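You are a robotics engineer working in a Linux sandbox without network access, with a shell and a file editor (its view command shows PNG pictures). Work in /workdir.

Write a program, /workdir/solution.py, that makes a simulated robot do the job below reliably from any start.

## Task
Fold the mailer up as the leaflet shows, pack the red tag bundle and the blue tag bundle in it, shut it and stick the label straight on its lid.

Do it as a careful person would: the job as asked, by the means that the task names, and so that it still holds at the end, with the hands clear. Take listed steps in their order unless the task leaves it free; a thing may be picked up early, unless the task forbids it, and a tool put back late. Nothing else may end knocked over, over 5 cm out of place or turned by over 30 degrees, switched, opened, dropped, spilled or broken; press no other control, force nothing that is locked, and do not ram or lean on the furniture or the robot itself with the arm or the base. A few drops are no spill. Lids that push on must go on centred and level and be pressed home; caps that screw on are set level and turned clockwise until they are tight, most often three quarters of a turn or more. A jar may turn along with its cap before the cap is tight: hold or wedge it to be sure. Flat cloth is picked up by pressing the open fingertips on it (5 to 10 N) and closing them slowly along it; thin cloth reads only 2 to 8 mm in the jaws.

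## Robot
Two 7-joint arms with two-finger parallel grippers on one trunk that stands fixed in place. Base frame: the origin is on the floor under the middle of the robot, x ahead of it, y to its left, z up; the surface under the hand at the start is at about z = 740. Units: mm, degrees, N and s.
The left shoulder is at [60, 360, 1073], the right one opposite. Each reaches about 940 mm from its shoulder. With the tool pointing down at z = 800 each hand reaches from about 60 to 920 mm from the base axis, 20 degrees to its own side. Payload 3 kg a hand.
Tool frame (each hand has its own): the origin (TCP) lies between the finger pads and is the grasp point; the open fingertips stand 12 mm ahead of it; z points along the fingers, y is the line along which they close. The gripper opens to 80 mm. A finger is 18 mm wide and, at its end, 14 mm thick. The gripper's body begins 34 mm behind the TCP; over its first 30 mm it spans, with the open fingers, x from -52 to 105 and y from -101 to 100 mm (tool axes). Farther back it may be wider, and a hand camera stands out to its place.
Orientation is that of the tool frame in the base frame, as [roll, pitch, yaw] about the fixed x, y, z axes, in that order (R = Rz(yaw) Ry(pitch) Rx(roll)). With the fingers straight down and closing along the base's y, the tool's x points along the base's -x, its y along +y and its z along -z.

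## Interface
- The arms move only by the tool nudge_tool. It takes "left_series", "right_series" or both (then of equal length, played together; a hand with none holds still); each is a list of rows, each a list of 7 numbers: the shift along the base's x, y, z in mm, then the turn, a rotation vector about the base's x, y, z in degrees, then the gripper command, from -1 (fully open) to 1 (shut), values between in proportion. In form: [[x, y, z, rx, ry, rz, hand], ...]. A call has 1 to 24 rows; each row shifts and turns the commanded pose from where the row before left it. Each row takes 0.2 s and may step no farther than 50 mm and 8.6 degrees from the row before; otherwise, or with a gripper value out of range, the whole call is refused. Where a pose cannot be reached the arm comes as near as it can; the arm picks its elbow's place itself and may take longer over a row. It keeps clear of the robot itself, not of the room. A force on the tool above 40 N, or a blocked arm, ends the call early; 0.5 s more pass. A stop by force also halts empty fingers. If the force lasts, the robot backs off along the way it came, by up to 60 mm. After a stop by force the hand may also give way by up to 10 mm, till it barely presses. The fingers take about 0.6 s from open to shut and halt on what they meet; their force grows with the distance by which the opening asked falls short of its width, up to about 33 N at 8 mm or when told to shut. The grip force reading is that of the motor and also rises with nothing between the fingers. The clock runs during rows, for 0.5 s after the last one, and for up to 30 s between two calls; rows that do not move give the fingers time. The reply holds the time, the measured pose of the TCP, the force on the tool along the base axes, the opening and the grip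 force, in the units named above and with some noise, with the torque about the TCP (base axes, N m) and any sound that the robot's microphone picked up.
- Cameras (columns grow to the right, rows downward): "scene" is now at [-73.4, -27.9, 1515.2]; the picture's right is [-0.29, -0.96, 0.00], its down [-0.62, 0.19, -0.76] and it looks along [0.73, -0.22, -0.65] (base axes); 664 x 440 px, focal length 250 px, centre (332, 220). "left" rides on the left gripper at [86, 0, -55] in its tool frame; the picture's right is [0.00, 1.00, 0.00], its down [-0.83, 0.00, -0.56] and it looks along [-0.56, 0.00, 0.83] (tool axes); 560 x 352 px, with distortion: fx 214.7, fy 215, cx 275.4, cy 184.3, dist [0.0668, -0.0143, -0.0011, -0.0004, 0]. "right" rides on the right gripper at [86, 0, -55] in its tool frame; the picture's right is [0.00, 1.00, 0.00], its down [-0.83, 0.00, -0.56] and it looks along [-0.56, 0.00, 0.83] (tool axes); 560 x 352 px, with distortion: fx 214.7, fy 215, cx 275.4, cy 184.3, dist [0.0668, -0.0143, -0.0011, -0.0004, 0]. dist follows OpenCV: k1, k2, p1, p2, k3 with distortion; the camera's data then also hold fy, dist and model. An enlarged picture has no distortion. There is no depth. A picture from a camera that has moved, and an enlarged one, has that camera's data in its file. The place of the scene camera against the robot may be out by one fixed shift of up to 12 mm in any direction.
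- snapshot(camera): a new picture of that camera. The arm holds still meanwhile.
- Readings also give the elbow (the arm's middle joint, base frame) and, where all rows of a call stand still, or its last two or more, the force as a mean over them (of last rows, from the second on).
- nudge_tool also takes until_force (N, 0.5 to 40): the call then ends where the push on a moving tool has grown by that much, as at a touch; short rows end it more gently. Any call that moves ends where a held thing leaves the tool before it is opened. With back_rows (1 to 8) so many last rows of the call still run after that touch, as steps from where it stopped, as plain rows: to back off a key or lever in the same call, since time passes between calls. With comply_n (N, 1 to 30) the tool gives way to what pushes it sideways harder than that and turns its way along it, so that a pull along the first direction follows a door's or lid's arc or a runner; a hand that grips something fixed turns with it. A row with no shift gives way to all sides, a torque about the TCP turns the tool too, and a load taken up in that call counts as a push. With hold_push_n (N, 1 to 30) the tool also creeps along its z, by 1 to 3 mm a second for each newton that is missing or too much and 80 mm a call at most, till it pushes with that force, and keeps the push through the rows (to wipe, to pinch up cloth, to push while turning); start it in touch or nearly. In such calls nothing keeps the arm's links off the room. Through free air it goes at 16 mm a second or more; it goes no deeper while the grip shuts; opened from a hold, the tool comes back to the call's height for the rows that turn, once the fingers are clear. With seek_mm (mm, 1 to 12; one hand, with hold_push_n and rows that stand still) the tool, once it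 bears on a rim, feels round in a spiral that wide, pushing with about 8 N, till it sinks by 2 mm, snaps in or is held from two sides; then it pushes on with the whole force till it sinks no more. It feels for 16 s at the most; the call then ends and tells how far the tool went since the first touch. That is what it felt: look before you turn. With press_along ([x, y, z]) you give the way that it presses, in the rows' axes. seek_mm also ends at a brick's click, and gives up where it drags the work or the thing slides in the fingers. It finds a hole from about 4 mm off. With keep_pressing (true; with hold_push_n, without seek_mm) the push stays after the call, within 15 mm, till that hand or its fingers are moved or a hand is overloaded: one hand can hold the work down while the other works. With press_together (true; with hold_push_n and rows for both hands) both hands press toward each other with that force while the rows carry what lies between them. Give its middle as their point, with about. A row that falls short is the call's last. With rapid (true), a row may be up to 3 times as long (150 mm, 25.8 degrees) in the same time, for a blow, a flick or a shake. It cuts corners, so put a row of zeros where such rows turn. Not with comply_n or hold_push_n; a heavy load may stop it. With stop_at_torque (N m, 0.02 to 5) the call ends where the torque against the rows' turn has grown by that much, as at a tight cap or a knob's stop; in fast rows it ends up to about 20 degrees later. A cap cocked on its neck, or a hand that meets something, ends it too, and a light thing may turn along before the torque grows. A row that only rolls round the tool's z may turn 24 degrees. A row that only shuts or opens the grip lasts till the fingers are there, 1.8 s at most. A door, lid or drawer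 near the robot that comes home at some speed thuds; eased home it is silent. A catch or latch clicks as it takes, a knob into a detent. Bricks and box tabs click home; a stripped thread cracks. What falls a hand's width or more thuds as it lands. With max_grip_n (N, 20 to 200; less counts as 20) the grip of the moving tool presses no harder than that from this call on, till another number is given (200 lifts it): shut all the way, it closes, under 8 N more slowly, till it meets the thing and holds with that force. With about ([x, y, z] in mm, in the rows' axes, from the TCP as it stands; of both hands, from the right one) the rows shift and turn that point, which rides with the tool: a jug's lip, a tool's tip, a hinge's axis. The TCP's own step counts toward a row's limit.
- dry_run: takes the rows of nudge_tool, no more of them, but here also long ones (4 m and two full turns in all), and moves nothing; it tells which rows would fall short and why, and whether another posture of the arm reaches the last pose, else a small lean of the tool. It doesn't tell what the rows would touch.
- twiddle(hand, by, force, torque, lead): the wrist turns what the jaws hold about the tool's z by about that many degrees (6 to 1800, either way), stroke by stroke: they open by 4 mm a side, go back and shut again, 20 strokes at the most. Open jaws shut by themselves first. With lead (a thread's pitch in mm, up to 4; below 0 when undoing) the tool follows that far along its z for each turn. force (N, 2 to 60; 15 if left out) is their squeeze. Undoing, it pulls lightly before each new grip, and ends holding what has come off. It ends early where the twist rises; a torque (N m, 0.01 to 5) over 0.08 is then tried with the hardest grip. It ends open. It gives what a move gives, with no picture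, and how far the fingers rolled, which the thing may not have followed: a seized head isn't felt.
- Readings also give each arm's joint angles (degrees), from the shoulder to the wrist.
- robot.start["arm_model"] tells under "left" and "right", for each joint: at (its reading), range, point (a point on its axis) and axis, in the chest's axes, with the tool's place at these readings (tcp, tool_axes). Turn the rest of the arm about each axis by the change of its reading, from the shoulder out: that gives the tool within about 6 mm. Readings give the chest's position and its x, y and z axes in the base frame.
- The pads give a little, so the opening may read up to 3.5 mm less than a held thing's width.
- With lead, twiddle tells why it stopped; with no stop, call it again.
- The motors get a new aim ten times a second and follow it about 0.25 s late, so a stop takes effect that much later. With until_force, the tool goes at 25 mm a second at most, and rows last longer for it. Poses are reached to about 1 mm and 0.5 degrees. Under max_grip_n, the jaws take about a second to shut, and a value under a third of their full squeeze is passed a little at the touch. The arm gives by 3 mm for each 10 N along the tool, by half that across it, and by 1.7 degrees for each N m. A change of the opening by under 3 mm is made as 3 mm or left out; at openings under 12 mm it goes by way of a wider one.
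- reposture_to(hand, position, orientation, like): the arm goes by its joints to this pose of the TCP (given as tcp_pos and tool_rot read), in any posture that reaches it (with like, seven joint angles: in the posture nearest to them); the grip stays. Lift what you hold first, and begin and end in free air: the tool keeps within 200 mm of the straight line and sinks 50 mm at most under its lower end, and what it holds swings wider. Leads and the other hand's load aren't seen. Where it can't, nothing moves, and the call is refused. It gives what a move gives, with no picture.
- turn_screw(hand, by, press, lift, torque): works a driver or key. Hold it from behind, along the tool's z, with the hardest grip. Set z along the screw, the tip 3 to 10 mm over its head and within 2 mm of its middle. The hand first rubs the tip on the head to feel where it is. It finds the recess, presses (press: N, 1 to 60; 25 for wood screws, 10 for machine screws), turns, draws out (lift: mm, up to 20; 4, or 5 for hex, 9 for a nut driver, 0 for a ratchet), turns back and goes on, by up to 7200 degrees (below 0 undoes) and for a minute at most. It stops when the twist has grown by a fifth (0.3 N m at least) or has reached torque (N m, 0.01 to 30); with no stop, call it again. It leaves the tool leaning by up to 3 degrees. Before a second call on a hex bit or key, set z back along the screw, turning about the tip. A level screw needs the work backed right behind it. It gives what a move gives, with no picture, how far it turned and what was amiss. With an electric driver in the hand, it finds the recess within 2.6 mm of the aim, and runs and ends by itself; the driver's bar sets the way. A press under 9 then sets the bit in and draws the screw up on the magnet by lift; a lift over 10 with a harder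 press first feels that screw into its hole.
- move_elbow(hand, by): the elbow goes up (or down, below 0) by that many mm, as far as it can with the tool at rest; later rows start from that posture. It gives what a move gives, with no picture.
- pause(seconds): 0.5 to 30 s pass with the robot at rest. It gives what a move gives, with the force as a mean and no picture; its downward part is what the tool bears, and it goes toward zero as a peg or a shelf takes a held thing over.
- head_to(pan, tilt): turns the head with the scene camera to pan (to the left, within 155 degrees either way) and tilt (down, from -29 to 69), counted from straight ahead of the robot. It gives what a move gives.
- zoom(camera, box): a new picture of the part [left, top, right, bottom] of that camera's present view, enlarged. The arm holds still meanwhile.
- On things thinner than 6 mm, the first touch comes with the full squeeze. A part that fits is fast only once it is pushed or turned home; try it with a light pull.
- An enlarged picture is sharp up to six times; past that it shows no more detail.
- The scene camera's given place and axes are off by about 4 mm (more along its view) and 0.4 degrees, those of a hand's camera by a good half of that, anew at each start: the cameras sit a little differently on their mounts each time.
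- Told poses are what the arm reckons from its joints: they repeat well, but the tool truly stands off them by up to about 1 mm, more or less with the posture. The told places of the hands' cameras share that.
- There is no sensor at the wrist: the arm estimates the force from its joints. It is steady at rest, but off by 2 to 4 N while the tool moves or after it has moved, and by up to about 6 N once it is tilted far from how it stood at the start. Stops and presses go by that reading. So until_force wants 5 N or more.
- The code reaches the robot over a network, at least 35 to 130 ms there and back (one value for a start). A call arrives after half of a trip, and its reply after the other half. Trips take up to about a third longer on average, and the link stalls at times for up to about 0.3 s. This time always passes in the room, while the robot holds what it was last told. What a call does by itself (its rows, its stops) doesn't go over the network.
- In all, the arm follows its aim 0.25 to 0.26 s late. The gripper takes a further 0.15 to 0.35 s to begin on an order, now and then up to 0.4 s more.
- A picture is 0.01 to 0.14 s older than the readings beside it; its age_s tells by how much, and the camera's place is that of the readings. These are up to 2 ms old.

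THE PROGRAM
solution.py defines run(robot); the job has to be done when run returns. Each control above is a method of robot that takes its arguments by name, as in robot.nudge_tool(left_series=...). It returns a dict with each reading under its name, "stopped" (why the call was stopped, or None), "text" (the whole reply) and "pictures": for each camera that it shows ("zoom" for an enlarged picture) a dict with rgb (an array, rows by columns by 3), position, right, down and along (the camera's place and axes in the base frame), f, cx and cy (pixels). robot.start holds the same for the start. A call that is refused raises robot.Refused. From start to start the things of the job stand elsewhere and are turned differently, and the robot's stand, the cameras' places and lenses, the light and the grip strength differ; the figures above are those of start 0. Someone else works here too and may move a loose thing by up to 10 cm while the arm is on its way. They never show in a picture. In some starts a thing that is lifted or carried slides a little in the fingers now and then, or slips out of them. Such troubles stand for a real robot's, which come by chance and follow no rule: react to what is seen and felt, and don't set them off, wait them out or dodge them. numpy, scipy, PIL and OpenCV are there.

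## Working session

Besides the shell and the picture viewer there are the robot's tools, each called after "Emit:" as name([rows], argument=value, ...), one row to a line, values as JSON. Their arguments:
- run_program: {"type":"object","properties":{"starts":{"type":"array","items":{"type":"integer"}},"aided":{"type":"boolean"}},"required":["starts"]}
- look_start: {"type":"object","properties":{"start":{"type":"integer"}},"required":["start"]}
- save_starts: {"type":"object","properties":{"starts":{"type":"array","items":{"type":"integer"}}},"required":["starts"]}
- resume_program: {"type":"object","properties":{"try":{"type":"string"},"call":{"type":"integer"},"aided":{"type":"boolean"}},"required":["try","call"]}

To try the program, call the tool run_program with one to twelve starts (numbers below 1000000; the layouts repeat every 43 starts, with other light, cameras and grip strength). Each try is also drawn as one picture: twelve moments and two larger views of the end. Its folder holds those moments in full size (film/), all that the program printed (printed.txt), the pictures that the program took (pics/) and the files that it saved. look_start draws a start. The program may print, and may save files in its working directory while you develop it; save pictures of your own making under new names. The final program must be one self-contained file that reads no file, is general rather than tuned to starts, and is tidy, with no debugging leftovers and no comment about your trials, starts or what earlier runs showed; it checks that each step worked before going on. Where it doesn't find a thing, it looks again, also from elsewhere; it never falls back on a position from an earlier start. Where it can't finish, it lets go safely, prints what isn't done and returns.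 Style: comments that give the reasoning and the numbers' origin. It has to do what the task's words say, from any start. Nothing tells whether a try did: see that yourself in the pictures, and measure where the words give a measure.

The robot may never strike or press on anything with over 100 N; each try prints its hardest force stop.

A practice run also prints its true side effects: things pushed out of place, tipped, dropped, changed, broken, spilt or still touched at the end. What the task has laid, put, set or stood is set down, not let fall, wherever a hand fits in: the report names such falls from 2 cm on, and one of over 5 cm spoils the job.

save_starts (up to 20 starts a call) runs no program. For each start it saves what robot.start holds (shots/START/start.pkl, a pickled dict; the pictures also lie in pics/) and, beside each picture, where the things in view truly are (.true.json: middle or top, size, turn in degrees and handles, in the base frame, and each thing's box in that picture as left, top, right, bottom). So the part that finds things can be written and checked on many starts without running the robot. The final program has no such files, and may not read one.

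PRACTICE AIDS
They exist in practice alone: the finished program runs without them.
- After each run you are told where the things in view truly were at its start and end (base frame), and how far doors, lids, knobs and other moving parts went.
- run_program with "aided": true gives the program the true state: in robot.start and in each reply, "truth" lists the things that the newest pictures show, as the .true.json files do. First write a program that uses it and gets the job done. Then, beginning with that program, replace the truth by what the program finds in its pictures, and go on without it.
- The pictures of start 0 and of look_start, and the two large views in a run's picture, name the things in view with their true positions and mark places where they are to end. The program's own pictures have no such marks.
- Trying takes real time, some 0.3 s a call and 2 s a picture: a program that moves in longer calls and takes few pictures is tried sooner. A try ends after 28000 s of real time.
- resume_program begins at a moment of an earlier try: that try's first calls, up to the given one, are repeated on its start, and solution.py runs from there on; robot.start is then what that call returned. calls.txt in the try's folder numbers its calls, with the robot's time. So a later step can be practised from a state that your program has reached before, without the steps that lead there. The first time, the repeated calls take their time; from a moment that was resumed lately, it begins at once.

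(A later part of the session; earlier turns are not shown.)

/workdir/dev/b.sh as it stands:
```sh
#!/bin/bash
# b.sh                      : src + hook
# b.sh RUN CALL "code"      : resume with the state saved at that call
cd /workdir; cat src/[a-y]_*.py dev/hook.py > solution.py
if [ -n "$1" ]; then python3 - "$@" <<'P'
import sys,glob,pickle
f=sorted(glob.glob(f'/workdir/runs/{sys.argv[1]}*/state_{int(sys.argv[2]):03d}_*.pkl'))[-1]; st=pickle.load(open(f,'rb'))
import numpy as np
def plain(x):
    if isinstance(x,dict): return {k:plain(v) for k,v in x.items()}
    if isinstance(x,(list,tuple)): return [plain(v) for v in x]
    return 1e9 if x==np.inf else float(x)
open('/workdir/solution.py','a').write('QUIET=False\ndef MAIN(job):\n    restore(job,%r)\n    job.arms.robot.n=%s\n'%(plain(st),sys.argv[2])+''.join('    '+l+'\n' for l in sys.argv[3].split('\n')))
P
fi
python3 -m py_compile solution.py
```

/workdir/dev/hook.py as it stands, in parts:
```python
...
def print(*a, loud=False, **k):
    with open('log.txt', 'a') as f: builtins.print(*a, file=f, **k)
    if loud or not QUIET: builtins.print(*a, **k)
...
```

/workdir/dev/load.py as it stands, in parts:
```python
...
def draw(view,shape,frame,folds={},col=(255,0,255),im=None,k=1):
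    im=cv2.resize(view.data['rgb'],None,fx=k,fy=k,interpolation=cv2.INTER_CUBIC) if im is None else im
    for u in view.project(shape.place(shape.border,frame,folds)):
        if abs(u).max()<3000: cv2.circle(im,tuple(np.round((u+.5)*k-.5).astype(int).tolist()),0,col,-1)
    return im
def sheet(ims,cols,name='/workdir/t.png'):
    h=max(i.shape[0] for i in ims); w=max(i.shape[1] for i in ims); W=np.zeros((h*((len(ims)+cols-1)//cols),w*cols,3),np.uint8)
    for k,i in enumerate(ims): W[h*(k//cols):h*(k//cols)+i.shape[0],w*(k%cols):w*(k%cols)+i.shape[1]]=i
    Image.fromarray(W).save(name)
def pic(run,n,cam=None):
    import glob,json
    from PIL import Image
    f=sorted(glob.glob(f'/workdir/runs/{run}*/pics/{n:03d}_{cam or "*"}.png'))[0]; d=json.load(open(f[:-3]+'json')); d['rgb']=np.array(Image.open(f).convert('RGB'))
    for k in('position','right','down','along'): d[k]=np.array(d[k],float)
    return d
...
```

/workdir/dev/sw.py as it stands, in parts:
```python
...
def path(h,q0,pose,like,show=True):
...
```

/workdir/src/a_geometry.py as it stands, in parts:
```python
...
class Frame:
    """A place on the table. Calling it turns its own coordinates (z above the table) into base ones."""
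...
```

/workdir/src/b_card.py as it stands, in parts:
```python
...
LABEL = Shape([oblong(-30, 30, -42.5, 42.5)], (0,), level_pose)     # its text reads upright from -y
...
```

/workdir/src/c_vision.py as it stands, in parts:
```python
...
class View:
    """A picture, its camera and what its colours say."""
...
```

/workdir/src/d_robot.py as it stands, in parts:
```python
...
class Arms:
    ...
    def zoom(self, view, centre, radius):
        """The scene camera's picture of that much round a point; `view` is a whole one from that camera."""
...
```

```bash
cd /workdir; grep -n "F passed" -B3 -A3 runs/162_start27/log.txt | tail -9 | cut -c1-200; sed -n 330,338p runs/162_start27/calls.txt | tr '\n' ';'; sed -n 339,347p runs/170_start49/calls.txt | tr '\n' ';'; dev/b.sh 170_start49 339 "arms=job.arms; f=arms.call
def w(c,**k):
    r=f(c,**k); print(' R',arms.robot.n,c[:5],[len(k[x]) for x in k if x.endswith('series')],*['%s %s F%s q%s' % (h[0], job.box.to_own(arms.pose(h).place).round(), (arms.force(h) @ job.box.axes).round(),np.round(r[h+'_joint angles'])) for h in HANDS])
    if 'passed' in (r['stopped'] or ''): print(r['text'][:900]); peek(job,'hit',('scene','left','right'),300)
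    return r
arms.call=w
job.lower_lid()"
```

```text
20-  92 follow_blank (358.7, 101.0) turned -91.7 d15 -2.0,-0.7,-0.3
--
87-  328 unmoved r True
88-329 anchor
89-   !333 row 13 (right hand): the held thing left the tool; 
90:   !334 row 3 (left hand): F passed its limit at 40 N (the readings are from after the stop); 
91-343 shut 90
92-  347 find_label 0.3,1.1,-0.2
93-355 take_label q [ -22.  -12.   -2.  164. -156.   25.   25.] elbow (-456, 348)
330 626.3 s reposture_to;331 630.3 s nudge_tool;332 631.9 s nudge_tool;333 635.7 s nudge_tool;334 637.5 s nudge_tool;335 639.9 s nudge_tool;336 641.8 s nudge_tool;337 645.6 s nudge_tool;338 646.3 s nudge_tool;339 673.5 s nudge_tool;340 675.2 s reposture_to;341 679.2 s nudge_tool;342 680.8 s nudge_tool;343 682.1 s nudge_tool;344 685.8 s nudge_tool;345 687.8 s nudge_tool;346 691.6 s nudge_tool;347 692.3 s nudge_tool;
```

Emit:
resume_program(try="runs/170_start49", call=339, aided=true)

```text
start 49: the program ran to its end; ended at 691 s after 7 calls; force stops 0; side effects: order box left side is still touched; order box left roll is still touched; picture: runs/174_start49/film.png
truly, at the start (base frame, mm): mailer middle [514.0, -87.0, 741.0], turned 114.0 degrees; red tag bundle middle [412.0, 218.0, 748.0], turned 177.0 degrees; mailer inside top [510.0, -89.0, 743.0], turned 114.0 degrees; blue tag bundle middle [592.0, 102.0, 748.0], turned 129.0 degrees; label middle [405.0, -515.0, 815.0], turned -73.0 degrees; label feeder middle [444.0, -503.0, 777.0], turned -73.0 degrees; mailer right wall top middle [453.0, 49.0, 741.0], turned to 0.0 degrees (shut 90.0, open 0.0); mailer right inner wall middle [440.0, 77.0, 741.0], turned to 0.0 degrees (shut 90.0, open 0.0); mailer left inner wall middle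 [588.0, -251.0, 741.0], turned to 0.0 degrees (shut 90.0, open 0.0); mailer left back ear middle [485.0, -219.0, 741.0], turned to 0.0 degrees (shut 90.0, open 0.0); mailer right outer wall middle [466.0, 20.0, 741.0], turned to -0.0 degrees (shut 90.0, open 0.0); mailer right front ear middle [544.0, 45.0, 741.0], turned to -0.0 degrees (shut 90.0, open 0.0); mailer left wall top middle [575.0, -223.0, 741.0], turned to 0.0 degrees (shut 90.0, open 0.0); mailer left lid wing middle [405.0, -243.0, 741.0], turned to 0.0 degrees (shut 90.0, open 0.0); mailer left outer wall middle [562.0, -194.0, 741.0], turned to -0.0 degrees (shut 90.0, open 0.0); mailer right back ear middle [396.0, -21.0, 741.0], turned to 0.0 degrees (shut 90.0, open 0.0)
truly, at the end (base frame, mm): label middle [405.0, -515.0, 815.0], turned -73.0 degrees; mailer left wall top middle [563.0, 30.0, 798.0], turned to 90.8 degrees (shut 90.0, open 0.0); mailer left lid wing middle [561.0, 22.0, 775.0], turned to 89.0 degrees (shut 90.0, open 0.0); mailer left outer wall middle [564.0, 33.0, 770.0], turned to 89.8 degrees (shut 90.0, open 0.0); mailer lid middle [537.0, -51.0, 796.0], turned to 91.5 degrees (shut 90.0, open 0.0); mailer left inner wall middle [562.0, 26.0, 770.0], turned to 88.5 degrees (shut 90.0, open 0.0); mailer tuck flap middle [487.0, -34.0, 769.0], turned to 88.0 degrees (shut 90.0, open 0.0); mailer front wall middle [485.0, -33.0, 770.0], turned to 89.4 degrees (shut 90.0, open 0.0); mailer right wall top middle [509.0, -132.0, 799.0], turned to 86.4 degrees (shut 90.0, open 0.0); mailer back wall middle [587.0, -68.0, 770.0], turned to 91.0 degrees (shut 90.0, open 0.0); mailer right lid wing middle [512.0, -124.0, 775.0], turned to 88.9 degrees (shut 90.0, open 0.0);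 mailer right inner wall middle [510.0, -128.0, 771.0], turned to 92.8 degrees (shut 90.0, open 0.0); mailer right front ear middle [480.0, -122.0, 769.0], turned to 89.5 degrees (shut 90.0, open 0.0); mailer right outer wall middle [508.0, -135.0, 770.0], turned to 89.5 degrees (shut 90.0, open 0.0); head plate middle [490.0, 397.0, 758.0], turned 0.0 degrees; mailer leaflet middle [862.0, -218.0, 873.0], turned -87.0 degrees
truly, parts that move: mailer right wall top turns from 90 (shut) to 0 (open) degrees: 0 at the start, 0 to 86.4 on the way, 86.4 at the end; mailer right inner wall turns from 90 (shut) to 0 (open) degrees: 0 at the start, 0 to 92.8 on the way, 92.8 at the end; mailer left inner wall turns from 90 (shut) to 0 (open) degrees: 0 at the start, 0 to 88.5 on the way, 88.5 at the end; mailer left back ear turns from 90 (shut) to 0 (open) degrees: 0 at the start, 0 to 0 on the way, 0 at the end; mailer right outer wall turns from 90 (shut) to 0 (open) degrees: -0 at the start, -0 to 89.5 on the way, 89.5 at the end; mailer right front ear turns from 90 (shut) to 0 (open) degrees: -0 at the start, -0 to 89.5 on the way, 89.5 at the end; mailer left wall top turns from 90 (shut) to 0 (open) degrees: 0 at the start, 0 to 90.8 on the way, 90.8 at the end; mailer left lid wing turns from 90 (shut) to 0 (open) degrees: 0 at the start, 0 to 89 on the way, 89 at the end
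 R 340 repos [] l [-97.   1.  68.] F[ 2. -1. 20.] q[ -10.   41.   37.  117.   30.   31. -115.] r [  0.  59. 239.] F[0. 1. 3.] q[ 29.  17.  -6. 110.  24.  58. -60.]
 R 341 nudge [17] l [-97.   1.  68.] F[ 2. -1. 19.] q[ -10.   41.   37.  117.   30.   31. -115.] r [  0. -50. 149.] F[1. 2. 5.] q[ 33.  15.   0. 129.  30.  40. -60.]
 R 342 nudge [3] l [-98.   1.  68.] F[ 2. -2. 19.] q[ -10.   41.   37.  117.   30.   31. -115.] r [ -0. -14. 128.] F[1. 3. 3.] q[ 30.  24.  -2. 118.  35.  52. -65.]
 R 343 nudge [13] l [-98.   1.  68.] F[ 2. -1. 19.] q[ -10.   41.   37.  117.   30.   31. -115.] r [  0. -19. 111.] F[ 1. -3.  6.] q[ 43.  20.  -7. 134.  22.  15. -55.]
 R 344 nudge [7] l [-97.   1.  68.] F[ 2.  0. 18.] q[ -10.   41.   37.  117.   30.   31. -115.] r [ -0. -29.  92.] F[ 1. -2.  4.] q[ 64.  25. -23. 139.  13.  -2. -42.]
 R 345 nudge [16] l [-98.   1.  68.] F[ 2. -0. 18.] q[ -10.   41.   37.  117.   30.   31. -115.] r [  0. -21.  71.] F[0. 1. 6.] q[ 34.  25.   2. 131.  24.  14. -59.]
 R 346 nudge [1] l [-98.   1.  68.] F[ 2. -1. 18.] q[ -10.   41.   37.  117.   30.   31. -115.] r [  1. -21.  89.] F[1. 1. 1.] q[ 34.  23.   2. 132.  23.  17. -57.]
```

```bash
cd /workdir; dev/b.sh; df -h /workdir | tail -1
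```

```text
/dev/vda        252G  2.7G   79G   4% /
```

Emit:
run_program(starts=[63,78,66,80,56,72], aided=true)

```text
start 63: the program ran to its end; ended at 774 s after 393 calls; force stops 1, the hardest at 40 N; side effects: none; picture: runs/175_start63/film.png
truly, at the start (base frame, mm): mailer middle [573.0, -86.0, 741.0], turned 36.0 degrees; red tag bundle middle [493.0, 199.0, 748.0], turned -7.0 degrees; mailer inside top [571.0, -83.0, 743.0], turned 36.0 degrees; blue tag bundle middle [580.0, 300.0, 748.0], turned -168.0 degrees; label middle [637.0, -421.0, 815.0], turned -64.0 degrees; mailer left front ear middle [534.0, -216.0, 741.0], turned to -0.0 degrees (shut 90.0, open 0.0); label feeder middle [673.0, -403.0, 777.0], turned -64.0 degrees; mailer right lid wing middle [555.0, 104.0, 741.0], turned to 0.0 degrees (shut 90.0, open 0.0); mailer right back ear middle [613.0, 43.0, 741.0], turned to 0.0 degrees (shut 90.0, open 0.0); mailer left wall top middle [453.0, -174.0, 741.0], turned to 0.0 degrees (shut 90.0, open 0.0); mailer left outer wall middle [479.0, -156.0, 741.0], turned to -0.0 degrees (shut 90.0, open 0.0); mailer front wall middle [622.0, -153.0, 741.0], turned to 0.0 degrees (shut 90.0, open 0.0); mailer left inner wall middle [428.0, -193.0, 741.0], turned to 0.0 degrees (shut 90.0, open 0.0); mailer lid middle [477.0, 45.0, 741.0], turned to -0.0 degrees (shut 90.0, open 0.0); mailer tuck flap middle [431.0, 108.0, 741.0], turned to -0.0 degrees (shut 90.0, open 0.0); mailer back wall middle [524.0, -20.0, 741.0], turned to -0.0 degrees (shut 90.0, open 0.0)
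truly, at the end (base frame, mm): mailer middle [589.0, -56.0, 741.0], turned -112.0 degrees; red tag bundle middle [582.0, -87.0, 751.0], turned -23.0 degrees; mailer inside top [592.0, -57.0, 743.0], turned -112.0 degrees; blue tag bundle middle [605.0, -29.0, 751.0], turned 158.0 degrees; label middle [581.0, -73.0, 798.0], turned -113.0 degrees; head plate middle [590.0, 447.0, 758.0], turned 0.0 degrees; stripper plate middle [590.0, 525.0, 756.0], turned 0.0 degrees; plate rest middle [590.0, 486.0, 746.0], turned -90.0 degrees; label feeder middle [673.0, -403.0, 777.0], turned -64.0 degrees; hole punch middle [625.0, 620.0, 770.0], turned -90.0 degrees; mailer right wall top middle [557.0, -135.0, 799.0], turned to 88.6 degrees (shut 90.0, open 0.0); punch block middle [625.0, 620.0, 762.0], turned -90.0 degrees; stop pin middle [670.0, 620.0, 788.0], turned -90.0 degrees; mailer right outer wall middle [556.0, -138.0, 770.0], turned to 89.5 degrees (shut 90.0, open 0.0); mailer right lid wing middle [561.0, -128.0, 775.0], turned to 88.9 degrees (shut 90.0, open 0.0); mailer right back ear middle [585.0, -146.0, 768.0], turned to 89.5 degrees (shut 90.0, open 0.0)
truly, parts that move: mailer left front ear turns from 90 (shut) to 0 (open) degrees: -0 at the start, -66.6 to 144.4 on the way, 89.5 at the end; mailer right lid wing turns from 90 (shut) to 0 (open) degrees: 0 at the start, -1.4 to 156.7 on the way, 88.9 at the end; mailer right back ear turns from 90 (shut) to 0 (open) degrees: 0 at the start, -6.9 to 132.8 on the way, 89.5 at the end; mailer left wall top turns from 90 (shut) to 0 (open) degrees: 0 at the start, -1.5 to 99.4 on the way, 89.6 at the end; mailer left outer wall turns from 90 (shut) to 0 (open) degrees: -0 at the start, -4.5 to 90.4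 on the way, 89.5 at the end; mailer front wall turns from 90 (shut) to 0 (open) degrees: 0 at the start, 0 to 159.8 on the way, 89.4 at the end; mailer left inner wall turns from 90 (shut) to 0 (open) degrees: 0 at the start, -1.2 to 110.1 on the way, 89.7 at the end; mailer lid turns from 90 (shut) to 0 (open) degrees: -0 at the start, -45.9 to 91.5 on the way, 91.5 at the end
END lid 91.5 label 18.8,-1.1,-1.1 [796.0, 800.0]

start 78: the program ran to its end; ended at 183 s after 114 calls; force stops 0; side effects: order pack on the floor; order box front is still touched; picture: runs/175_start78/film.png
truly, at the start (base frame, mm): mailer middle [684.0, -133.0, 741.0], turned 6.0 degrees; red tag bundle middle [765.0, 275.0, 748.0], turned 85.0 degrees; mailer inside top [684.0, -129.0, 743.0], turned 6.0 degrees; blue tag bundle middle [541.0, 167.0, 748.0], turned -75.0 degrees; label middle [618.0, -477.0, 815.0], turned -61.0 degrees; mailer left front ear middle [584.0, -225.0, 741.0], turned to -0.0 degrees (shut 90.0, open 0.0); mailer left wall top middle [536.0, -148.0, 741.0], turned to 0.0 degrees (shut 90.0, open 0.0); mailer left inner wall middle [505.0, -151.0, 741.0], turned to 0.0 degrees (shut 90.0, open 0.0); mailer left outer wall middle [568.0, -145.0, 741.0], turned to -0.0 degrees (shut 90.0, open 0.0); mailer front wall middle [692.0, -215.0, 741.0], turned to 0.0 degrees (shut 90.0, open 0.0); label feeder middle [654.0, -457.0, 777.0], turned -61.0 degrees; mailer left back ear middle [568.0, -63.0, 741.0], turned to 0.0 degrees (shut 90.0, open 0.0); mailer tuck flap middle [660.0, 106.0, 741.0], turned to -0.0 degrees (shut 90.0, open 0.0); mailer back wall middle [676.0, -51.0, 741.0], turned to -0.0 degrees (shut 90.0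, open 0.0); head plate middle [640.0, 447.0, 758.0], turned 0.0 degrees; mailer right front ear middle [800.0, -203.0, 741.0], turned to -0.0 degrees (shut 90.0, open 0.0)
truly, at the end (base frame, mm): mailer middle [547.0, 404.0, 747.0], turned -46.0 degrees; red tag bundle middle [359.0, 543.0, 8.0], turned 180.0 degrees; mailer inside top [549.0, 407.0, 749.0], turned -46.0 degrees; blue tag bundle middle [495.0, 600.0, 748.0], turned -129.0 degrees; label middle [618.0, -477.0, 815.0], turned -61.0 degrees; mailer front wall middle [505.0, 363.0, 770.0], turned to 85.6 degrees (shut 90.0, open 0.0); mailer right front ear middle [581.0, 286.0, 768.0], turned to 0.1 degrees (shut 90.0, open 0.0); mailer right outer wall middle [628.0, 321.0, 748.0], turned to 0.9 degrees (shut 90.0, open 0.0); mailer right wall top middle [651.0, 298.0, 748.0], turned to 0.0 degrees (shut 90.0, open 0.0); mailer back wall middle [603.0, 459.0, 767.0], turned to 24.9 degrees (shut 90.0, open 0.0); mailer right inner wall middle [672.0, 275.0, 748.0], turned to 0.0 degrees (shut 90.0, open 0.0); mailer right back ear middle [678.0, 380.0, 766.0], turned to -0.0 degrees (shut 90.0, open 0.0); mailer left front ear middle [429.0, 441.0, 769.0], turned to 0.2 degrees (shut 90.0, open 0.0); mailer left outer wall middle [465.0, 488.0, 748.0], turned to 0.8 degrees (shut 90.0, open 0.0); head plate middle [654.0, 495.0, 758.0], turned -25.0 degrees; mailer left back ear middle [526.0, 536.0, 767.0], turned to 1.4 degrees (shut 90.0, open 0.0)
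truly, parts that move: mailer left front ear turns from 90 (shut) to 0 (open) degrees: -0 at the start, -0 to 0.2 on the way, 0.2 at the end; mailer left wall top turns from 90 (shut) to 0 (open) degrees: 0 at the start, 0 to 0.1 on the way, 0.1 at the end; mailer left inner wall turns from 90 (shut) to 0 (open) degrees: 0 at the start, 0 to 0 on the way, 0 at the end; mailer left outer wall turns from 90 (shut) to 0 (open) degrees: -0 at the start, -0 to 0.8 on the way, 0.8 at the end; mailer front wall turns from 90 (shut) to 0 (open) degrees: 0 at the start, 0 to 85.6 on the way, 85.6 at the end; mailer left back ear turns from 90 (shut) to 0 (open) degrees: 0 at the start, -0.1 to 1.4 on the way, 1.4 at the end; mailer tuck flap turns from 90 (shut) to 0 (open) degrees: -0 at the start, -0 to -0 on the way, 0 at the end; mailer back wall turns from 90 (shut) to 0 (open) degrees: -0 at the start, -0 to 55.3 on the way, 24.9 at the end
   !111 right hand out of reach, approached as far as the arm can: row 17 (row 17: the arm is stretched; short by 10.0 mm and 1.0 degrees) / heard: thud
TROUBLE 111 the right hand stopped: out of reach [('front_wall', 1135), ('g', 1750)]
left [ -23.8 -139.2  290.1] [-0.2  0.7  0. ] 79.6 [-17. -18.   2. 145.   1.  54. -16.]
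right [  91.4 -247.7   48.9] [-2.5 -1.7  1. ] 2.9 [ 53.  84.  10.  26. -13.  61. -76.]

start 66: the program ran to its end; ended at 707 s after 349 calls; force stops 0; side effects: none; picture: runs/175_start66/film.png
truly, at the start (base frame, mm): mailer middle [581.0, -50.0, 741.0], turned -130.0 degrees; red tag bundle middle [550.0, 184.0, 748.0], turned 43.0 degrees; mailer inside top [584.0, -53.0, 743.0], turned -130.0 degrees; blue tag bundle middle [762.0, 236.0, 748.0], turned 78.0 degrees; label middle [595.0, -436.0, 815.0], turned -70.0 degrees; mailer left front ear middle [588.0, 85.0, 741.0], turned to -0.0 degrees (shut 90.0, open 0.0); mailer left inner wall middle [697.0, 88.0, 741.0], turned to 0.0 degrees (shut 90.0, open 0.0); mailer left wall top middle [676.0, 64.0, 741.0], turned to 0.0 degrees (shut 90.0, open 0.0); label feeder middle [633.0, -423.0, 777.0], turned -70.0 degrees; mailer right lid wing middle [643.0, -231.0, 741.0], turned to 0.0 degrees (shut 90.0, open 0.0); mailer left outer wall middle [656.0, 39.0, 741.0], turned to -0.0 degrees (shut 90.0, open 0.0); mailer right back ear middle [573.0, -186.0, 741.0], turned to 0.0 degrees (shut 90.0, open 0.0); mailer right inner wall middle [464.0, -188.0, 741.0], turned to 0.0 degrees (shut 90.0, open 0.0); mailer right wall top middle [485.0, -164.0, 741.0], turned to 0.0 degrees (shut 90.0, open 0.0); mailer right outer wall middle [505.0, -140.0, 741.0], turned to -0.0 degrees (shut 90.0, open 0.0); mailer lid middle [706.0, -156.0, 741.0], turned to -0.0 degrees (shut 90.0, open 0.0)
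truly, at the end (base frame, mm): mailer middle [606.0, -58.0, 741.0], turned -111.0 degrees; red tag bundle middle [600.0, -87.0, 751.0], turned 159.0 degrees; mailer inside top [610.0, -60.0, 743.0], turned -111.0 degrees; blue tag bundle middle [621.0, -31.0, 751.0], turned 160.0 degrees; label middle [598.0, -76.0, 798.0], turned -111.0 degrees; label feeder middle [633.0, -423.0, 777.0], turned -70.0 degrees; head plate middle [640.0, 497.0, 758.0], turned 0.0 degrees; plate rest middle [640.0, 536.0, 746.0], turned -90.0 degrees; stripper plate middle [640.0, 575.0, 756.0], turned 0.0 degrees; mailer right wall top middle [576.0, -138.0, 799.0], turned to 88.3 degrees (shut 90.0, open 0.0); mailer right outer wall middle [575.0, -141.0, 770.0], turned to 89.5 degrees (shut 90.0, open 0.0); mailer right front ear middle [547.0, -127.0, 769.0], turned to 89.5 degrees (shut 90.0, open 0.0); mailer right lid wing middle [579.0, -131.0, 775.0], turned to 88.9 degrees (shut 90.0, open 0.0); mailer right inner wall middle [577.0, -134.0, 771.0], turned to 91.0 degrees (shut 90.0, open 0.0); mailer right back ear middle [604.0, -149.0, 768.0], turned to 89.5 degrees (shut 90.0, open 0.0); punch block middle [675.0, 670.0, 762.0], turned -90.0 degrees
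truly, parts that move: mailer left front ear turns from 90 (shut) to 0 (open) degrees: -0 at the start, -59.4 to 148.8 on the way, 89.5 at the end; mailer left inner wall turns from 90 (shut) to 0 (open) degrees: 0 at the start, -2.2 to 100.3 on the way, 88.8 at the end; mailer left wall top turns from 90 (shut) to 0 (open) degrees: 0 at the start, -2.6 to 99.5 on the way, 90.5 at the end; mailer right lid wing turns from 90 (shut) to 0 (open) degrees: 0 at the start, -1.3 to 157.3 on the way, 88.9 at the end; mailer left outer wall turns from 90 (shut) to 0 (open) degrees: -0 at the start, -5.8 to 90.4 on the way, 89.5 at the end; mailer right back ear turns from 90 (shut) to 0 (open) degrees: 0 at the start, -7.7 to 133.7 on the way, 89.5 at the end; mailer right inner wall turns from 90 (shut) to 0 (open) degrees: 0 at the start, -2.7 to 108.2 on the way, 91 at the end; mailer right wall top turns from 90 (shut) to 0 (open) degrees: 0 at the start, -3.2 to 98.5 on the way, 88.3 at the end
END lid 91.5 label 19.1,-2.4,-0.2 [796.0, 800.0]

start 80: the program ran to its end; ended at 734 s after 349 calls; force stops 0; side effects: none; picture: runs/175_start80/film.png
truly, at the start (base frame, mm): mailer middle [568.0, -24.0, 741.0], turned -107.0 degrees; red tag bundle middle [760.0, 146.0, 748.0], turned -170.0 degrees; mailer inside top [572.0, -25.0, 743.0], turned -107.0 degrees; blue tag bundle middle [622.0, 377.0, 748.0], turned -140.0 degrees; label middle [598.0, -354.0, 815.0], turned -58.0 degrees; label feeder middle [632.0, -332.0, 777.0], turned -58.0 degrees; mailer left inner wall middle [622.0, 148.0, 741.0], turned to 0.0 degrees (shut 90.0, open 0.0); mailer left front ear middle [523.0, 104.0, 741.0], turned to -0.0 degrees (shut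 90.0, open 0.0); mailer left wall top middle [612.0, 118.0, 741.0], turned to 0.0 degrees (shut 90.0, open 0.0); mailer right lid wing middle [696.0, -166.0, 741.0], turned to 0.0 degrees (shut 90.0, open 0.0); mailer right back ear middle [614.0, -152.0, 741.0], turned to 0.0 degrees (shut 90.0, open 0.0); mailer left outer wall middle [603.0, 88.0, 741.0], turned to -0.0 degrees (shut 90.0, open 0.0); mailer right inner wall middle [515.0, -196.0, 741.0], turned to 0.0 degrees (shut 90.0, open 0.0); mailer right wall top middle [524.0, -166.0, 741.0], turned to 0.0 degrees (shut 90.0, open 0.0); mailer right outer wall middle [534.0, -136.0, 741.0], turned to -0.0 degrees (shut 90.0, open 0.0); head plate middle [640.0, 497.0, 758.0], turned 0.0 degrees
truly, at the end (base frame, mm): mailer middle [599.0, -31.0, 741.0], turned -104.0 degrees; red tag bundle middle [596.0, -65.0, 751.0], turned 165.0 degrees; mailer inside top [603.0, -32.0, 743.0], turned -104.0 degrees; blue tag bundle middle [609.0, -12.0, 751.0], turned 166.0 degrees; label middle [593.0, -51.0, 798.0], turned -105.0 degrees; label feeder middle [632.0, -332.0, 777.0], turned -58.0 degrees; head plate middle [640.0, 497.0, 758.0], turned 0.0 degrees; plate rest middle [640.0, 536.0, 746.0], turned -90.0 degrees; stripper plate middle [640.0, 575.0, 756.0], turned 0.0 degrees; mailer right wall top middle [578.0, -114.0, 799.0], turned to 88.9 degrees (shut 90.0, open 0.0); mailer right outer wall middle [577.0, -117.0, 770.0], turned to 89.5 degrees (shut 90.0, open 0.0); mailer right front ear middle [548.0, -106.0, 769.0], turned to 89.5 degrees (shut 90.0, open 0.0); mailer right lid wing middle [580.0, -107.0, 775.0], turned to 88.9 degrees (shut 90.0, open 0.0); mailer right inner wall middle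 [579.0, -110.0, 771.0], turned to 90.3 degrees (shut 90.0, open 0.0); mailer right back ear middle [607.0, -121.0, 768.0], turned to 89.5 degrees (shut 90.0, open 0.0); punch block middle [675.0, 670.0, 762.0], turned -90.0 degrees
truly, parts that move: mailer left inner wall turns from 90 (shut) to 0 (open) degrees: 0 at the start, -1 to 99.6 on the way, 88.7 at the end; mailer left front ear turns from 90 (shut) to 0 (open) degrees: -0 at the start, -52 to 148.4 on the way, 89.5 at the end; mailer left wall top turns from 90 (shut) to 0 (open) degrees: 0 at the start, -1.4 to 99.3 on the way, 90.6 at the end; mailer right lid wing turns from 90 (shut) to 0 (open) degrees: 0 at the start, -1.4 to 156.7 on the way, 88.9 at the end; mailer right back ear turns from 90 (shut) to 0 (open) degrees: 0 at the start, -6.7 to 130.8 on the way, 89.5 at the end; mailer left outer wall turns from 90 (shut) to 0 (open) degrees: -0 at the start, -5.2 to 90.4 on the way, 89.5 at the end; mailer right inner wall turns from 90 (shut) to 0 (open) degrees: 0 at the start, -0.9 to 99.5 on the way, 90.3 at the end; mailer right wall top turns from 90 (shut) to 0 (open) degrees: 0 at the start, -1.2 to 98.2 on the way, 88.9 at the end
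END lid 91.5 label 19.9,-1.0,-0.5 [796.0, 800.0]

start 56: the program ran to its end; ended at 699 s after 339 calls; force stops 0; side effects: none; picture: runs/175_start56/film.png
truly, at the start (base frame, mm): mailer middle [601.0, -265.0, 741.0], turned -90.0 degrees; red tag bundle middle [561.0, 92.0, 748.0], turned 62.0 degrees; mailer inside top [605.0, -265.0, 743.0], turned -90.0 degrees; blue tag bundle middle [674.0, 244.0, 748.0], turned -38.0 degrees; label middle [753.0, -452.0, 815.0], turned -121.0 degrees; mailer left inner wall middle [602.0, -85.0, 741.0], turned to 0.0 degrees (shut 90.0, open 0.0); mailer right front ear middle [520.0, -373.0, 741.0], turned to -0.0 degrees (shut 90.0, open 0.0); head plate middle [690.0, 347.0, 758.0], turned 0.0 degrees; mailer left wall top middle [602.0, -116.0, 741.0], turned to 0.0 degrees (shut 90.0, open 0.0); mailer front wall middle [519.0, -265.0, 741.0], turned to 0.0 degrees (shut 90.0, open 0.0); mailer left outer wall middle [602.0, -148.0, 741.0], turned to -0.0 degrees (shut 90.0, open 0.0); plate rest middle [690.0, 386.0, 746.0], turned -90.0 degrees; mailer right outer wall middle [601.0, -382.0, 741.0], turned to -0.0 degrees (shut 90.0, open 0.0); mailer left front ear middle [521.0, -156.0, 741.0], turned to -0.0 degrees (shut 90.0, open 0.0); mailer left back ear middle [683.0, -157.0, 741.0], turned to 0.0 degrees (shut 90.0, open 0.0); mailer right wall top middle [601.0, -414.0, 741.0], turned to 0.0 degrees (shut 90.0, open 0.0)
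truly, at the end (base frame, mm): mailer middle [597.0, -57.0, 741.0], turned -108.0 degrees; red tag bundle middle [594.0, -86.0, 751.0], turned 162.0 degrees; mailer inside top [601.0, -58.0, 743.0], turned -108.0 degrees; blue tag bundle middle [612.0, -29.0, 751.0], turned -18.0 degrees; label middle [592.0, -56.0, 798.0], turned -78.0 degrees; hole punch middle [636.0, 520.0, 770.0], turned -90.0 degrees; hole punch middle [680.0, 520.0, 770.0], turned -90.0 degrees; mailer right wall top middle [571.0, -138.0, 799.0], turned to 89.8 degrees (shut 90.0, open 0.0); stripper plate middle [690.0, 425.0, 756.0], turned 0.0 degrees; hole punch middle [725.0, 520.0, 770.0], turned -90.0 degrees; mailer right outer wall middle [570.0, -141.0, 770.0], turned to 89.5 degrees (shut 90.0, open 0.0); mailer right front ear middle [542.0, -128.0, 769.0], turned to 89.5 degrees (shut 90.0, open 0.0); mailer right lid wing middle [574.0, -131.0, 775.0], turned to 88.9 degrees (shut 90.0, open 0.0); mailer right inner wall middle [572.0, -134.0, 771.0], turned to 89.5 degrees (shut 90.0, open 0.0); mailer right back ear middle [599.0, -147.0, 768.0], turned to 89.5 degrees (shut 90.0, open 0.0); plate rest middle [690.0, 386.0, 746.0], turned -90.0 degrees
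truly, parts that move: mailer left inner wall turns from 90 (shut) to 0 (open) degrees: 0 at the start, -2.3 to 98.8 on the way, 89.1 at the end; mailer right front ear turns from 90 (shut) to 0 (open) degrees: -0 at the start, -68.4 to 143.1 on the way, 89.5 at the end; mailer left wall top turns from 90 (shut) to 0 (open) degrees: 0 at the start, -2.7 to 99.4 on the way, 90.1 at the end; mailer front wall turns from 90 (shut) to 0 (open) degrees: 0 at the start, 0 to 160.2 on the way, 89.4 at the end; mailer left outer wall turns from 90 (shut) to 0 (open) degrees: -0 at the start, -5.9 to 90.5 on the way, 89.5 at the end; mailer right outer wall turns from 90 (shut) to 0 (open) degrees: -0 at the start, -5.1 to 90.4 on the way, 89.5 at the end; mailer left front ear turns from 90 (shut) to 0 (open) degrees: -0 at the start, -68.4 to 151.2 on the way, 89.5 at the end; mailer left back ear turns from 90 (shut) to 0 (open) degrees: 0 at the start, -1.2 to 132.2 on the way, 89.5 at the end
   !80 right hand out of reach, approached as far as the arm can: row 1
TROUBLE 336 the label does not lie straight in its place [('smooth_label', 1658)]
left [-461.4 -284.9  289.9] [ 0.4  1.1 -0.6] 79.5 [-17. -18.   2. 145.   1.  54. -16.]
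right [335.8 -22.2 289.6] [ 1.6  0.  -0.2] 55.8 [ -4. -21.   3. 147.   1.  54.  -2.]

start 72: the program ran to its end; ended at 713 s after 349 calls; force stops 2, the hardest at 40 N; side effects: none; picture: runs/175_start72/film.png
truly, at the start (base frame, mm): mailer middle [576.0, -16.0, 741.0], turned -60.0 degrees; red tag bundle middle [516.0, 302.0, 748.0], turned 23.0 degrees; mailer inside top [580.0, -14.0, 743.0], turned -60.0 degrees; blue tag bundle middle [661.0, 292.0, 748.0], turned -96.0 degrees; label middle [725.0, -357.0, 815.0], turned -51.0 degrees; mailer right front ear middle [559.0, -150.0, 741.0], turned to -0.0 degrees (shut 90.0, open 0.0); mailer right inner wall middle [665.0, -172.0, 741.0], turned to 0.0 degrees (shut 90.0, open 0.0); mailer right wall top middle [650.0, -145.0, 741.0], turned to 0.0 degrees (shut 90.0, open 0.0); mailer right outer wall middle [634.0, -117.0, 741.0], turned to -0.0 degrees (shut 90.0, open 0.0); mailer left lid wing middle [671.0, 151.0, 741.0], turned to 0.0 degrees (shut 90.0, open 0.0); mailer left back ear middle [593.0, 119.0, 741.0], turned to 0.0 degrees (shut 90.0, open 0.0); label feeder middle [757.0, -332.0, 777.0], turned -51.0 degrees; mailer front wall middle [505.0, -56.0, 741.0], turned to 0.0 degrees (shut 90.0, open 0.0); head plate middle [640.0, 447.0, 758.0], turned 0.0 degrees; mailer left inner wall middle [487.0, 141.0, 741.0], turned to 0.0 degrees (shut 90.0, open 0.0); mailer right back ear middle [700.0, -70.0, 741.0], turned to 0.0 degrees (shut 90.0, open 0.0)
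truly, at the end (base frame, mm): mailer middle [609.0, -61.0, 741.0], turned -112.0 degrees; red tag bundle middle [603.0, -92.0, 751.0], turned -22.0 degrees; mailer inside top [613.0, -63.0, 743.0], turned -112.0 degrees; blue tag bundle middle [624.0, -36.0, 751.0], turned -22.0 degrees; label middle [600.0, -83.0, 798.0], turned -113.0 degrees; hole punch middle [585.0, 620.0, 770.0], turned -90.0 degrees; stripper plate middle [625.0, 526.0, 756.0], turned 0.0 degrees; head plate middle [640.0, 447.0, 758.0], turned 0.0 degrees; plate rest middle [641.0, 486.0, 746.0], turned -90.0 degrees; hole punch middle [630.0, 620.0, 770.0], turned -90.0 degrees; mailer right wall top middle [578.0, -140.0, 799.0], turned to 88.3 degrees (shut 90.0, open 0.0); hole punch middle [675.0, 620.0, 770.0], turned -90.0 degrees; mailer right outer wall middle [576.0, -144.0, 770.0], turned to 89.5 degrees (shut 90.0, open 0.0); mailer right front ear middle [549.0, -129.0, 769.0], turned to 89.5 degrees (shut 90.0, open 0.0); mailer right lid wing middle [581.0, -134.0, 775.0], turned to 88.9 degrees (shut 90.0, open 0.0); mailer right inner wall middle [579.0, -137.0, 771.0], turned to 90.9 degrees (shut 90.0, open 0.0)
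truly, parts that move: mailer right front ear turns from 90 (shut) to 0 (open) degrees: -0 at the start, -59.4 to 146.9 on the way, 89.5 at the end; mailer right inner wall turns from 90 (shut) to 0 (open) degrees: 0 at the start, -1.8 to 111.4 on the way, 90.9 at the end; mailer right wall top turns from 90 (shut) to 0 (open) degrees: 0 at the start, -2.2 to 97.5 on the way, 88.3 at the end; mailer right outer wall turns from 90 (shut) to 0 (open) degrees: -0 at the start, -5.2 to 90.4 on the way, 89.5 at the end; mailer left lid wing turns from 90 (shut) to 0 (open) degrees: 0 at the start, -1.5 to 153.7 on the way, 88.9 at the end; mailer left back ear turns from 90 (shut) to 0 (open) degrees: 0 at the start, -1.2 to 135.3 on the way, 89.5 at the end; mailer front wall turns from 90 (shut) to 0 (open) degrees: 0 at the start, 0 to 157.6 on the way, 89.3 at the end; mailer left inner wall turns from 90 (shut) to 0 (open) degrees: 0 at the start, -2.3 to 100 on the way, 88.9 at the end
   !155 row 8 (right hand): F passed its limit at 40 N (the readings are from after the stop); 
END lid 91.5 label 23.2,-1.3,-0.8 [796.0, 800.0]
```

```bash
cd /workdir; head -3 runs/175_start78/log.txt; tail -14 runs/175_start56/log.txt | cut -c1-170;  sed -n 1,12p runs/175_start72/log.txt | cut -c1-150; grep -n -B2 -A3 'F passed' runs/175_start72/log.txt runs/175_start63/log.txt | cut -c1-180; cat > dev/t1.py <<'E'
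exec(open('/workdir/dev/load.py').read())
import os,json
def pics(run): return [int(f[:3]) for f in sorted(os.listdir(f'/workdir/runs/{run}/pics')) if f.endswith('png')]
s=pickle.load(open(sorted(glob.glob('/workdir/runs/175_start78/state_*survey*'))[0],'rb')); print(s['label'])
print(sorted(os.listdir('/workdir/runs/175_start78/pics'))[:14])
f=sorted(glob.glob('/workdir/runs/175_start78/pics/*zoom.png'))[0]
v=View(pic('175_start78',int(os.path.basename(f)[:3]))); ims=[draw(v,LABEL,Frame(*s['label']),{'z':75})]
ims.append(np.dstack([v.paper*255,v.table*255,v.card*255]).astype(np.uint8))
ims.append(np.array(Image.open('/workdir/runs/175_start56/p_sight.png')))
ns=pics('175_start56')[-10:]; print(ns)
for n in (ns[1],ns[2],ns[4]): ims.append(pic('175_start56',n)['rgb'])
sheet(ims,2)
E
sed -i 's/^import os,json/import os,json,pickle/' dev/t1.py; python3 dev/t1.py
```

```text
13 survey edge 439 leaf 909 m:-9.5,4.7,0.7 l:841.7,241.3,16.2 r:-0.8,14.6,0.2 b:2.6,7.5,0.1
  19 take_bundle b -7.8,-0.2,0.1 w37.6
  29 take_bundle r -3.2,0.4,0.3 w37.4
310 take_label q [ -4.  40.  11.  90. -61.  77. -10.]
  313 measure l err -0.0,1.6,0.0 n350 b0.00  | BW=91 FW=90 LWT=90 L=92 RBE=90 RFE=90 RIW=90 RLW=89 ROW=90 RWT=90 TF=88
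  314 sight_label (0.3, -7.6) turned -1.5 n52 [-28.  13.  47. 132.  51.  38. -24.] [ 201. -367. 1367.]
  317 unmoved r True
317 bring_label
322 stick_label
  325 measure r err -1.7,0.3,0.3 n209 b0.00  | BW=91 FW=89 LWT=90 L=92 RBE=90 RFE=90 RIW=90 RLW=89 ROW=90 RWT=90 TF=88
  335 measure r err -1.7,-0.0,0.3 n208 b0.00  | BW=91 FW=89 LWT=90 L=92 RBE=90 RFE=90 RIW=90 RLW=89 ROW=90 RWT=90 TF=88
TROUBLE 336 the label does not lie straight in its place [('smooth_label', 1658)]
left [-461.4 -284.9  289.9] [ 0.4  1.1 -0.6] 79.5 [-17. -18.   2. 145.   1.  54. -16.]
right [335.8 -22.2 289.6] [ 1.6  0.  -0.2] 55.8 [ -4. -21.   3. 147.   1.  54.  -2.]
RBE=90 RFE=90 RIW=90 RLW=89 ROW=90 RWT=90
RBE=90 RFE=90 RIW=90 RLW=89 ROW=90 RWT=90
RBE=90 RFE=90 RIW=90 RLW=89 ROW=90 RWT=90
9 survey edge 441 leaf 912 m:-2.8,-7.3,0.5 l:-5.7,-5.1,0.6 r:-6.3,0.3,0.6 b:-1.2,6.4,-0.2
  15 take_bundle r 0.8,0.0,0.0 w37.6
  25 take_bundle b -4.7,2.2,-0.1 w37.6
29 park_bundles
  32 follow_blank (578.0, -15.0) turned -60.4 d6 -0.1,-2.3,0.4
  39 follow_blank (528.0, 23.1) turned -59.9 d5 0.5,-1.4,-0.1
  42 follow_blank (527.7, 24.4) turned -60.0 d1 1.7,-1.8,-0.0
  49 follow_blank (518.1, 42.9) turned -89.9 d25 2.9,-1.1,-0.1
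  52 follow_blank (517.7, 42.6) turned -89.9 d1 2.6,-0.8,-0.1
  59 follow_blank (488.9, 101.1) turned -90.2 d3 4.1,-0.8,0.2
59 bring_to_edge
70 calibrate 0.1,-1.3,0.1 [ 0.   1.2 -0.9  0.1  0.   0.1] [-0.5 -0.7 -3.6 -0.2 -0.1 -0.4] [0. 0. 0. 0. 0. 0.]
runs/175_start72/log.txt-30-  TAB r 10.2 z29.1 e0.1 F [0.5 0.1 0.9] w10.7 O89.8 T70.3 I108.0 tab80.3 b86.1 f85.8 l3.2
runs/175_start72/log.txt-31-  TAB r 0.0 z29.2 e0.2 F [ 2.1 -1.3 -0.9] w9.2 O90.0 T68.7 I111.4 tab82.2 b86.2 f85.8 l3.4
runs/175_start72/log.txt:32:   !155 row 8 (right hand): F passed its limit at 40 N (the readings are from after the stop); 
runs/175_start72/log.txt:33:   !156 heard: click, click / row 9 (right hand): F passed its limit at 40 N (the readings are from after the stop); 
runs/175_start72/log.txt-34-159 lock_side r
runs/175_start72/log.txt-35-  165 measure r err -0.5,-1.9,0.3 n156 b0.00  | BW=89 FW=88 RBE=90 RFE=89 RIW=91 ROW=90 RWT=88
runs/175_start72/log.txt-36-  168 unmoved r True
--
runs/175_start63/log.txt-56-  TAB l 10.2 z29.2 e0.2 F [ 1.9 -0.7  1.1] w10.7 O89.8 T70.2 I108.4 tab80.6 b89.3 f89.2 l4.1
runs/175_start63/log.txt-57-  TAB l 0.0 z29.4 e0.4 F [ 2.4 -2.3 -0.3] w9.3 O90.0 T70.0 I110.1 tab82.1 b89.5 f89.2 l4.6
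runs/175_start63/log.txt:58:   !239 heard: click, click / row 8 (left hand): F passed its limit at 40 N (the readings are from after the stop); 
runs/175_start63/log.txt-59-242 lock_side l
runs/175_start63/log.txt-60-  245 measure l err 1.8,-1.1,0.4 n155 b0.00  | LBE=90 LFE=90 LIW=90 LOW=90 LWT=90 L=4 RBE=90 RWT=89 TF=-3
runs/175_start63/log.txt-61-251 wing l
(196.35680248696727, 290.3552922712148, -77.2108828971816)
['000_left.json', '000_left.png', '000_right.json', '000_right.png', '000_scene.json', '000_scene.png', '004_scene.json', '004_scene.png', '005_zoom.json', '005_zoom.png', '009_left.json', '009_left.png', '014_left.json', '014_left.png']
[348, 351, 357, 360, 365, 373, 384, 386, 387, 388]
```

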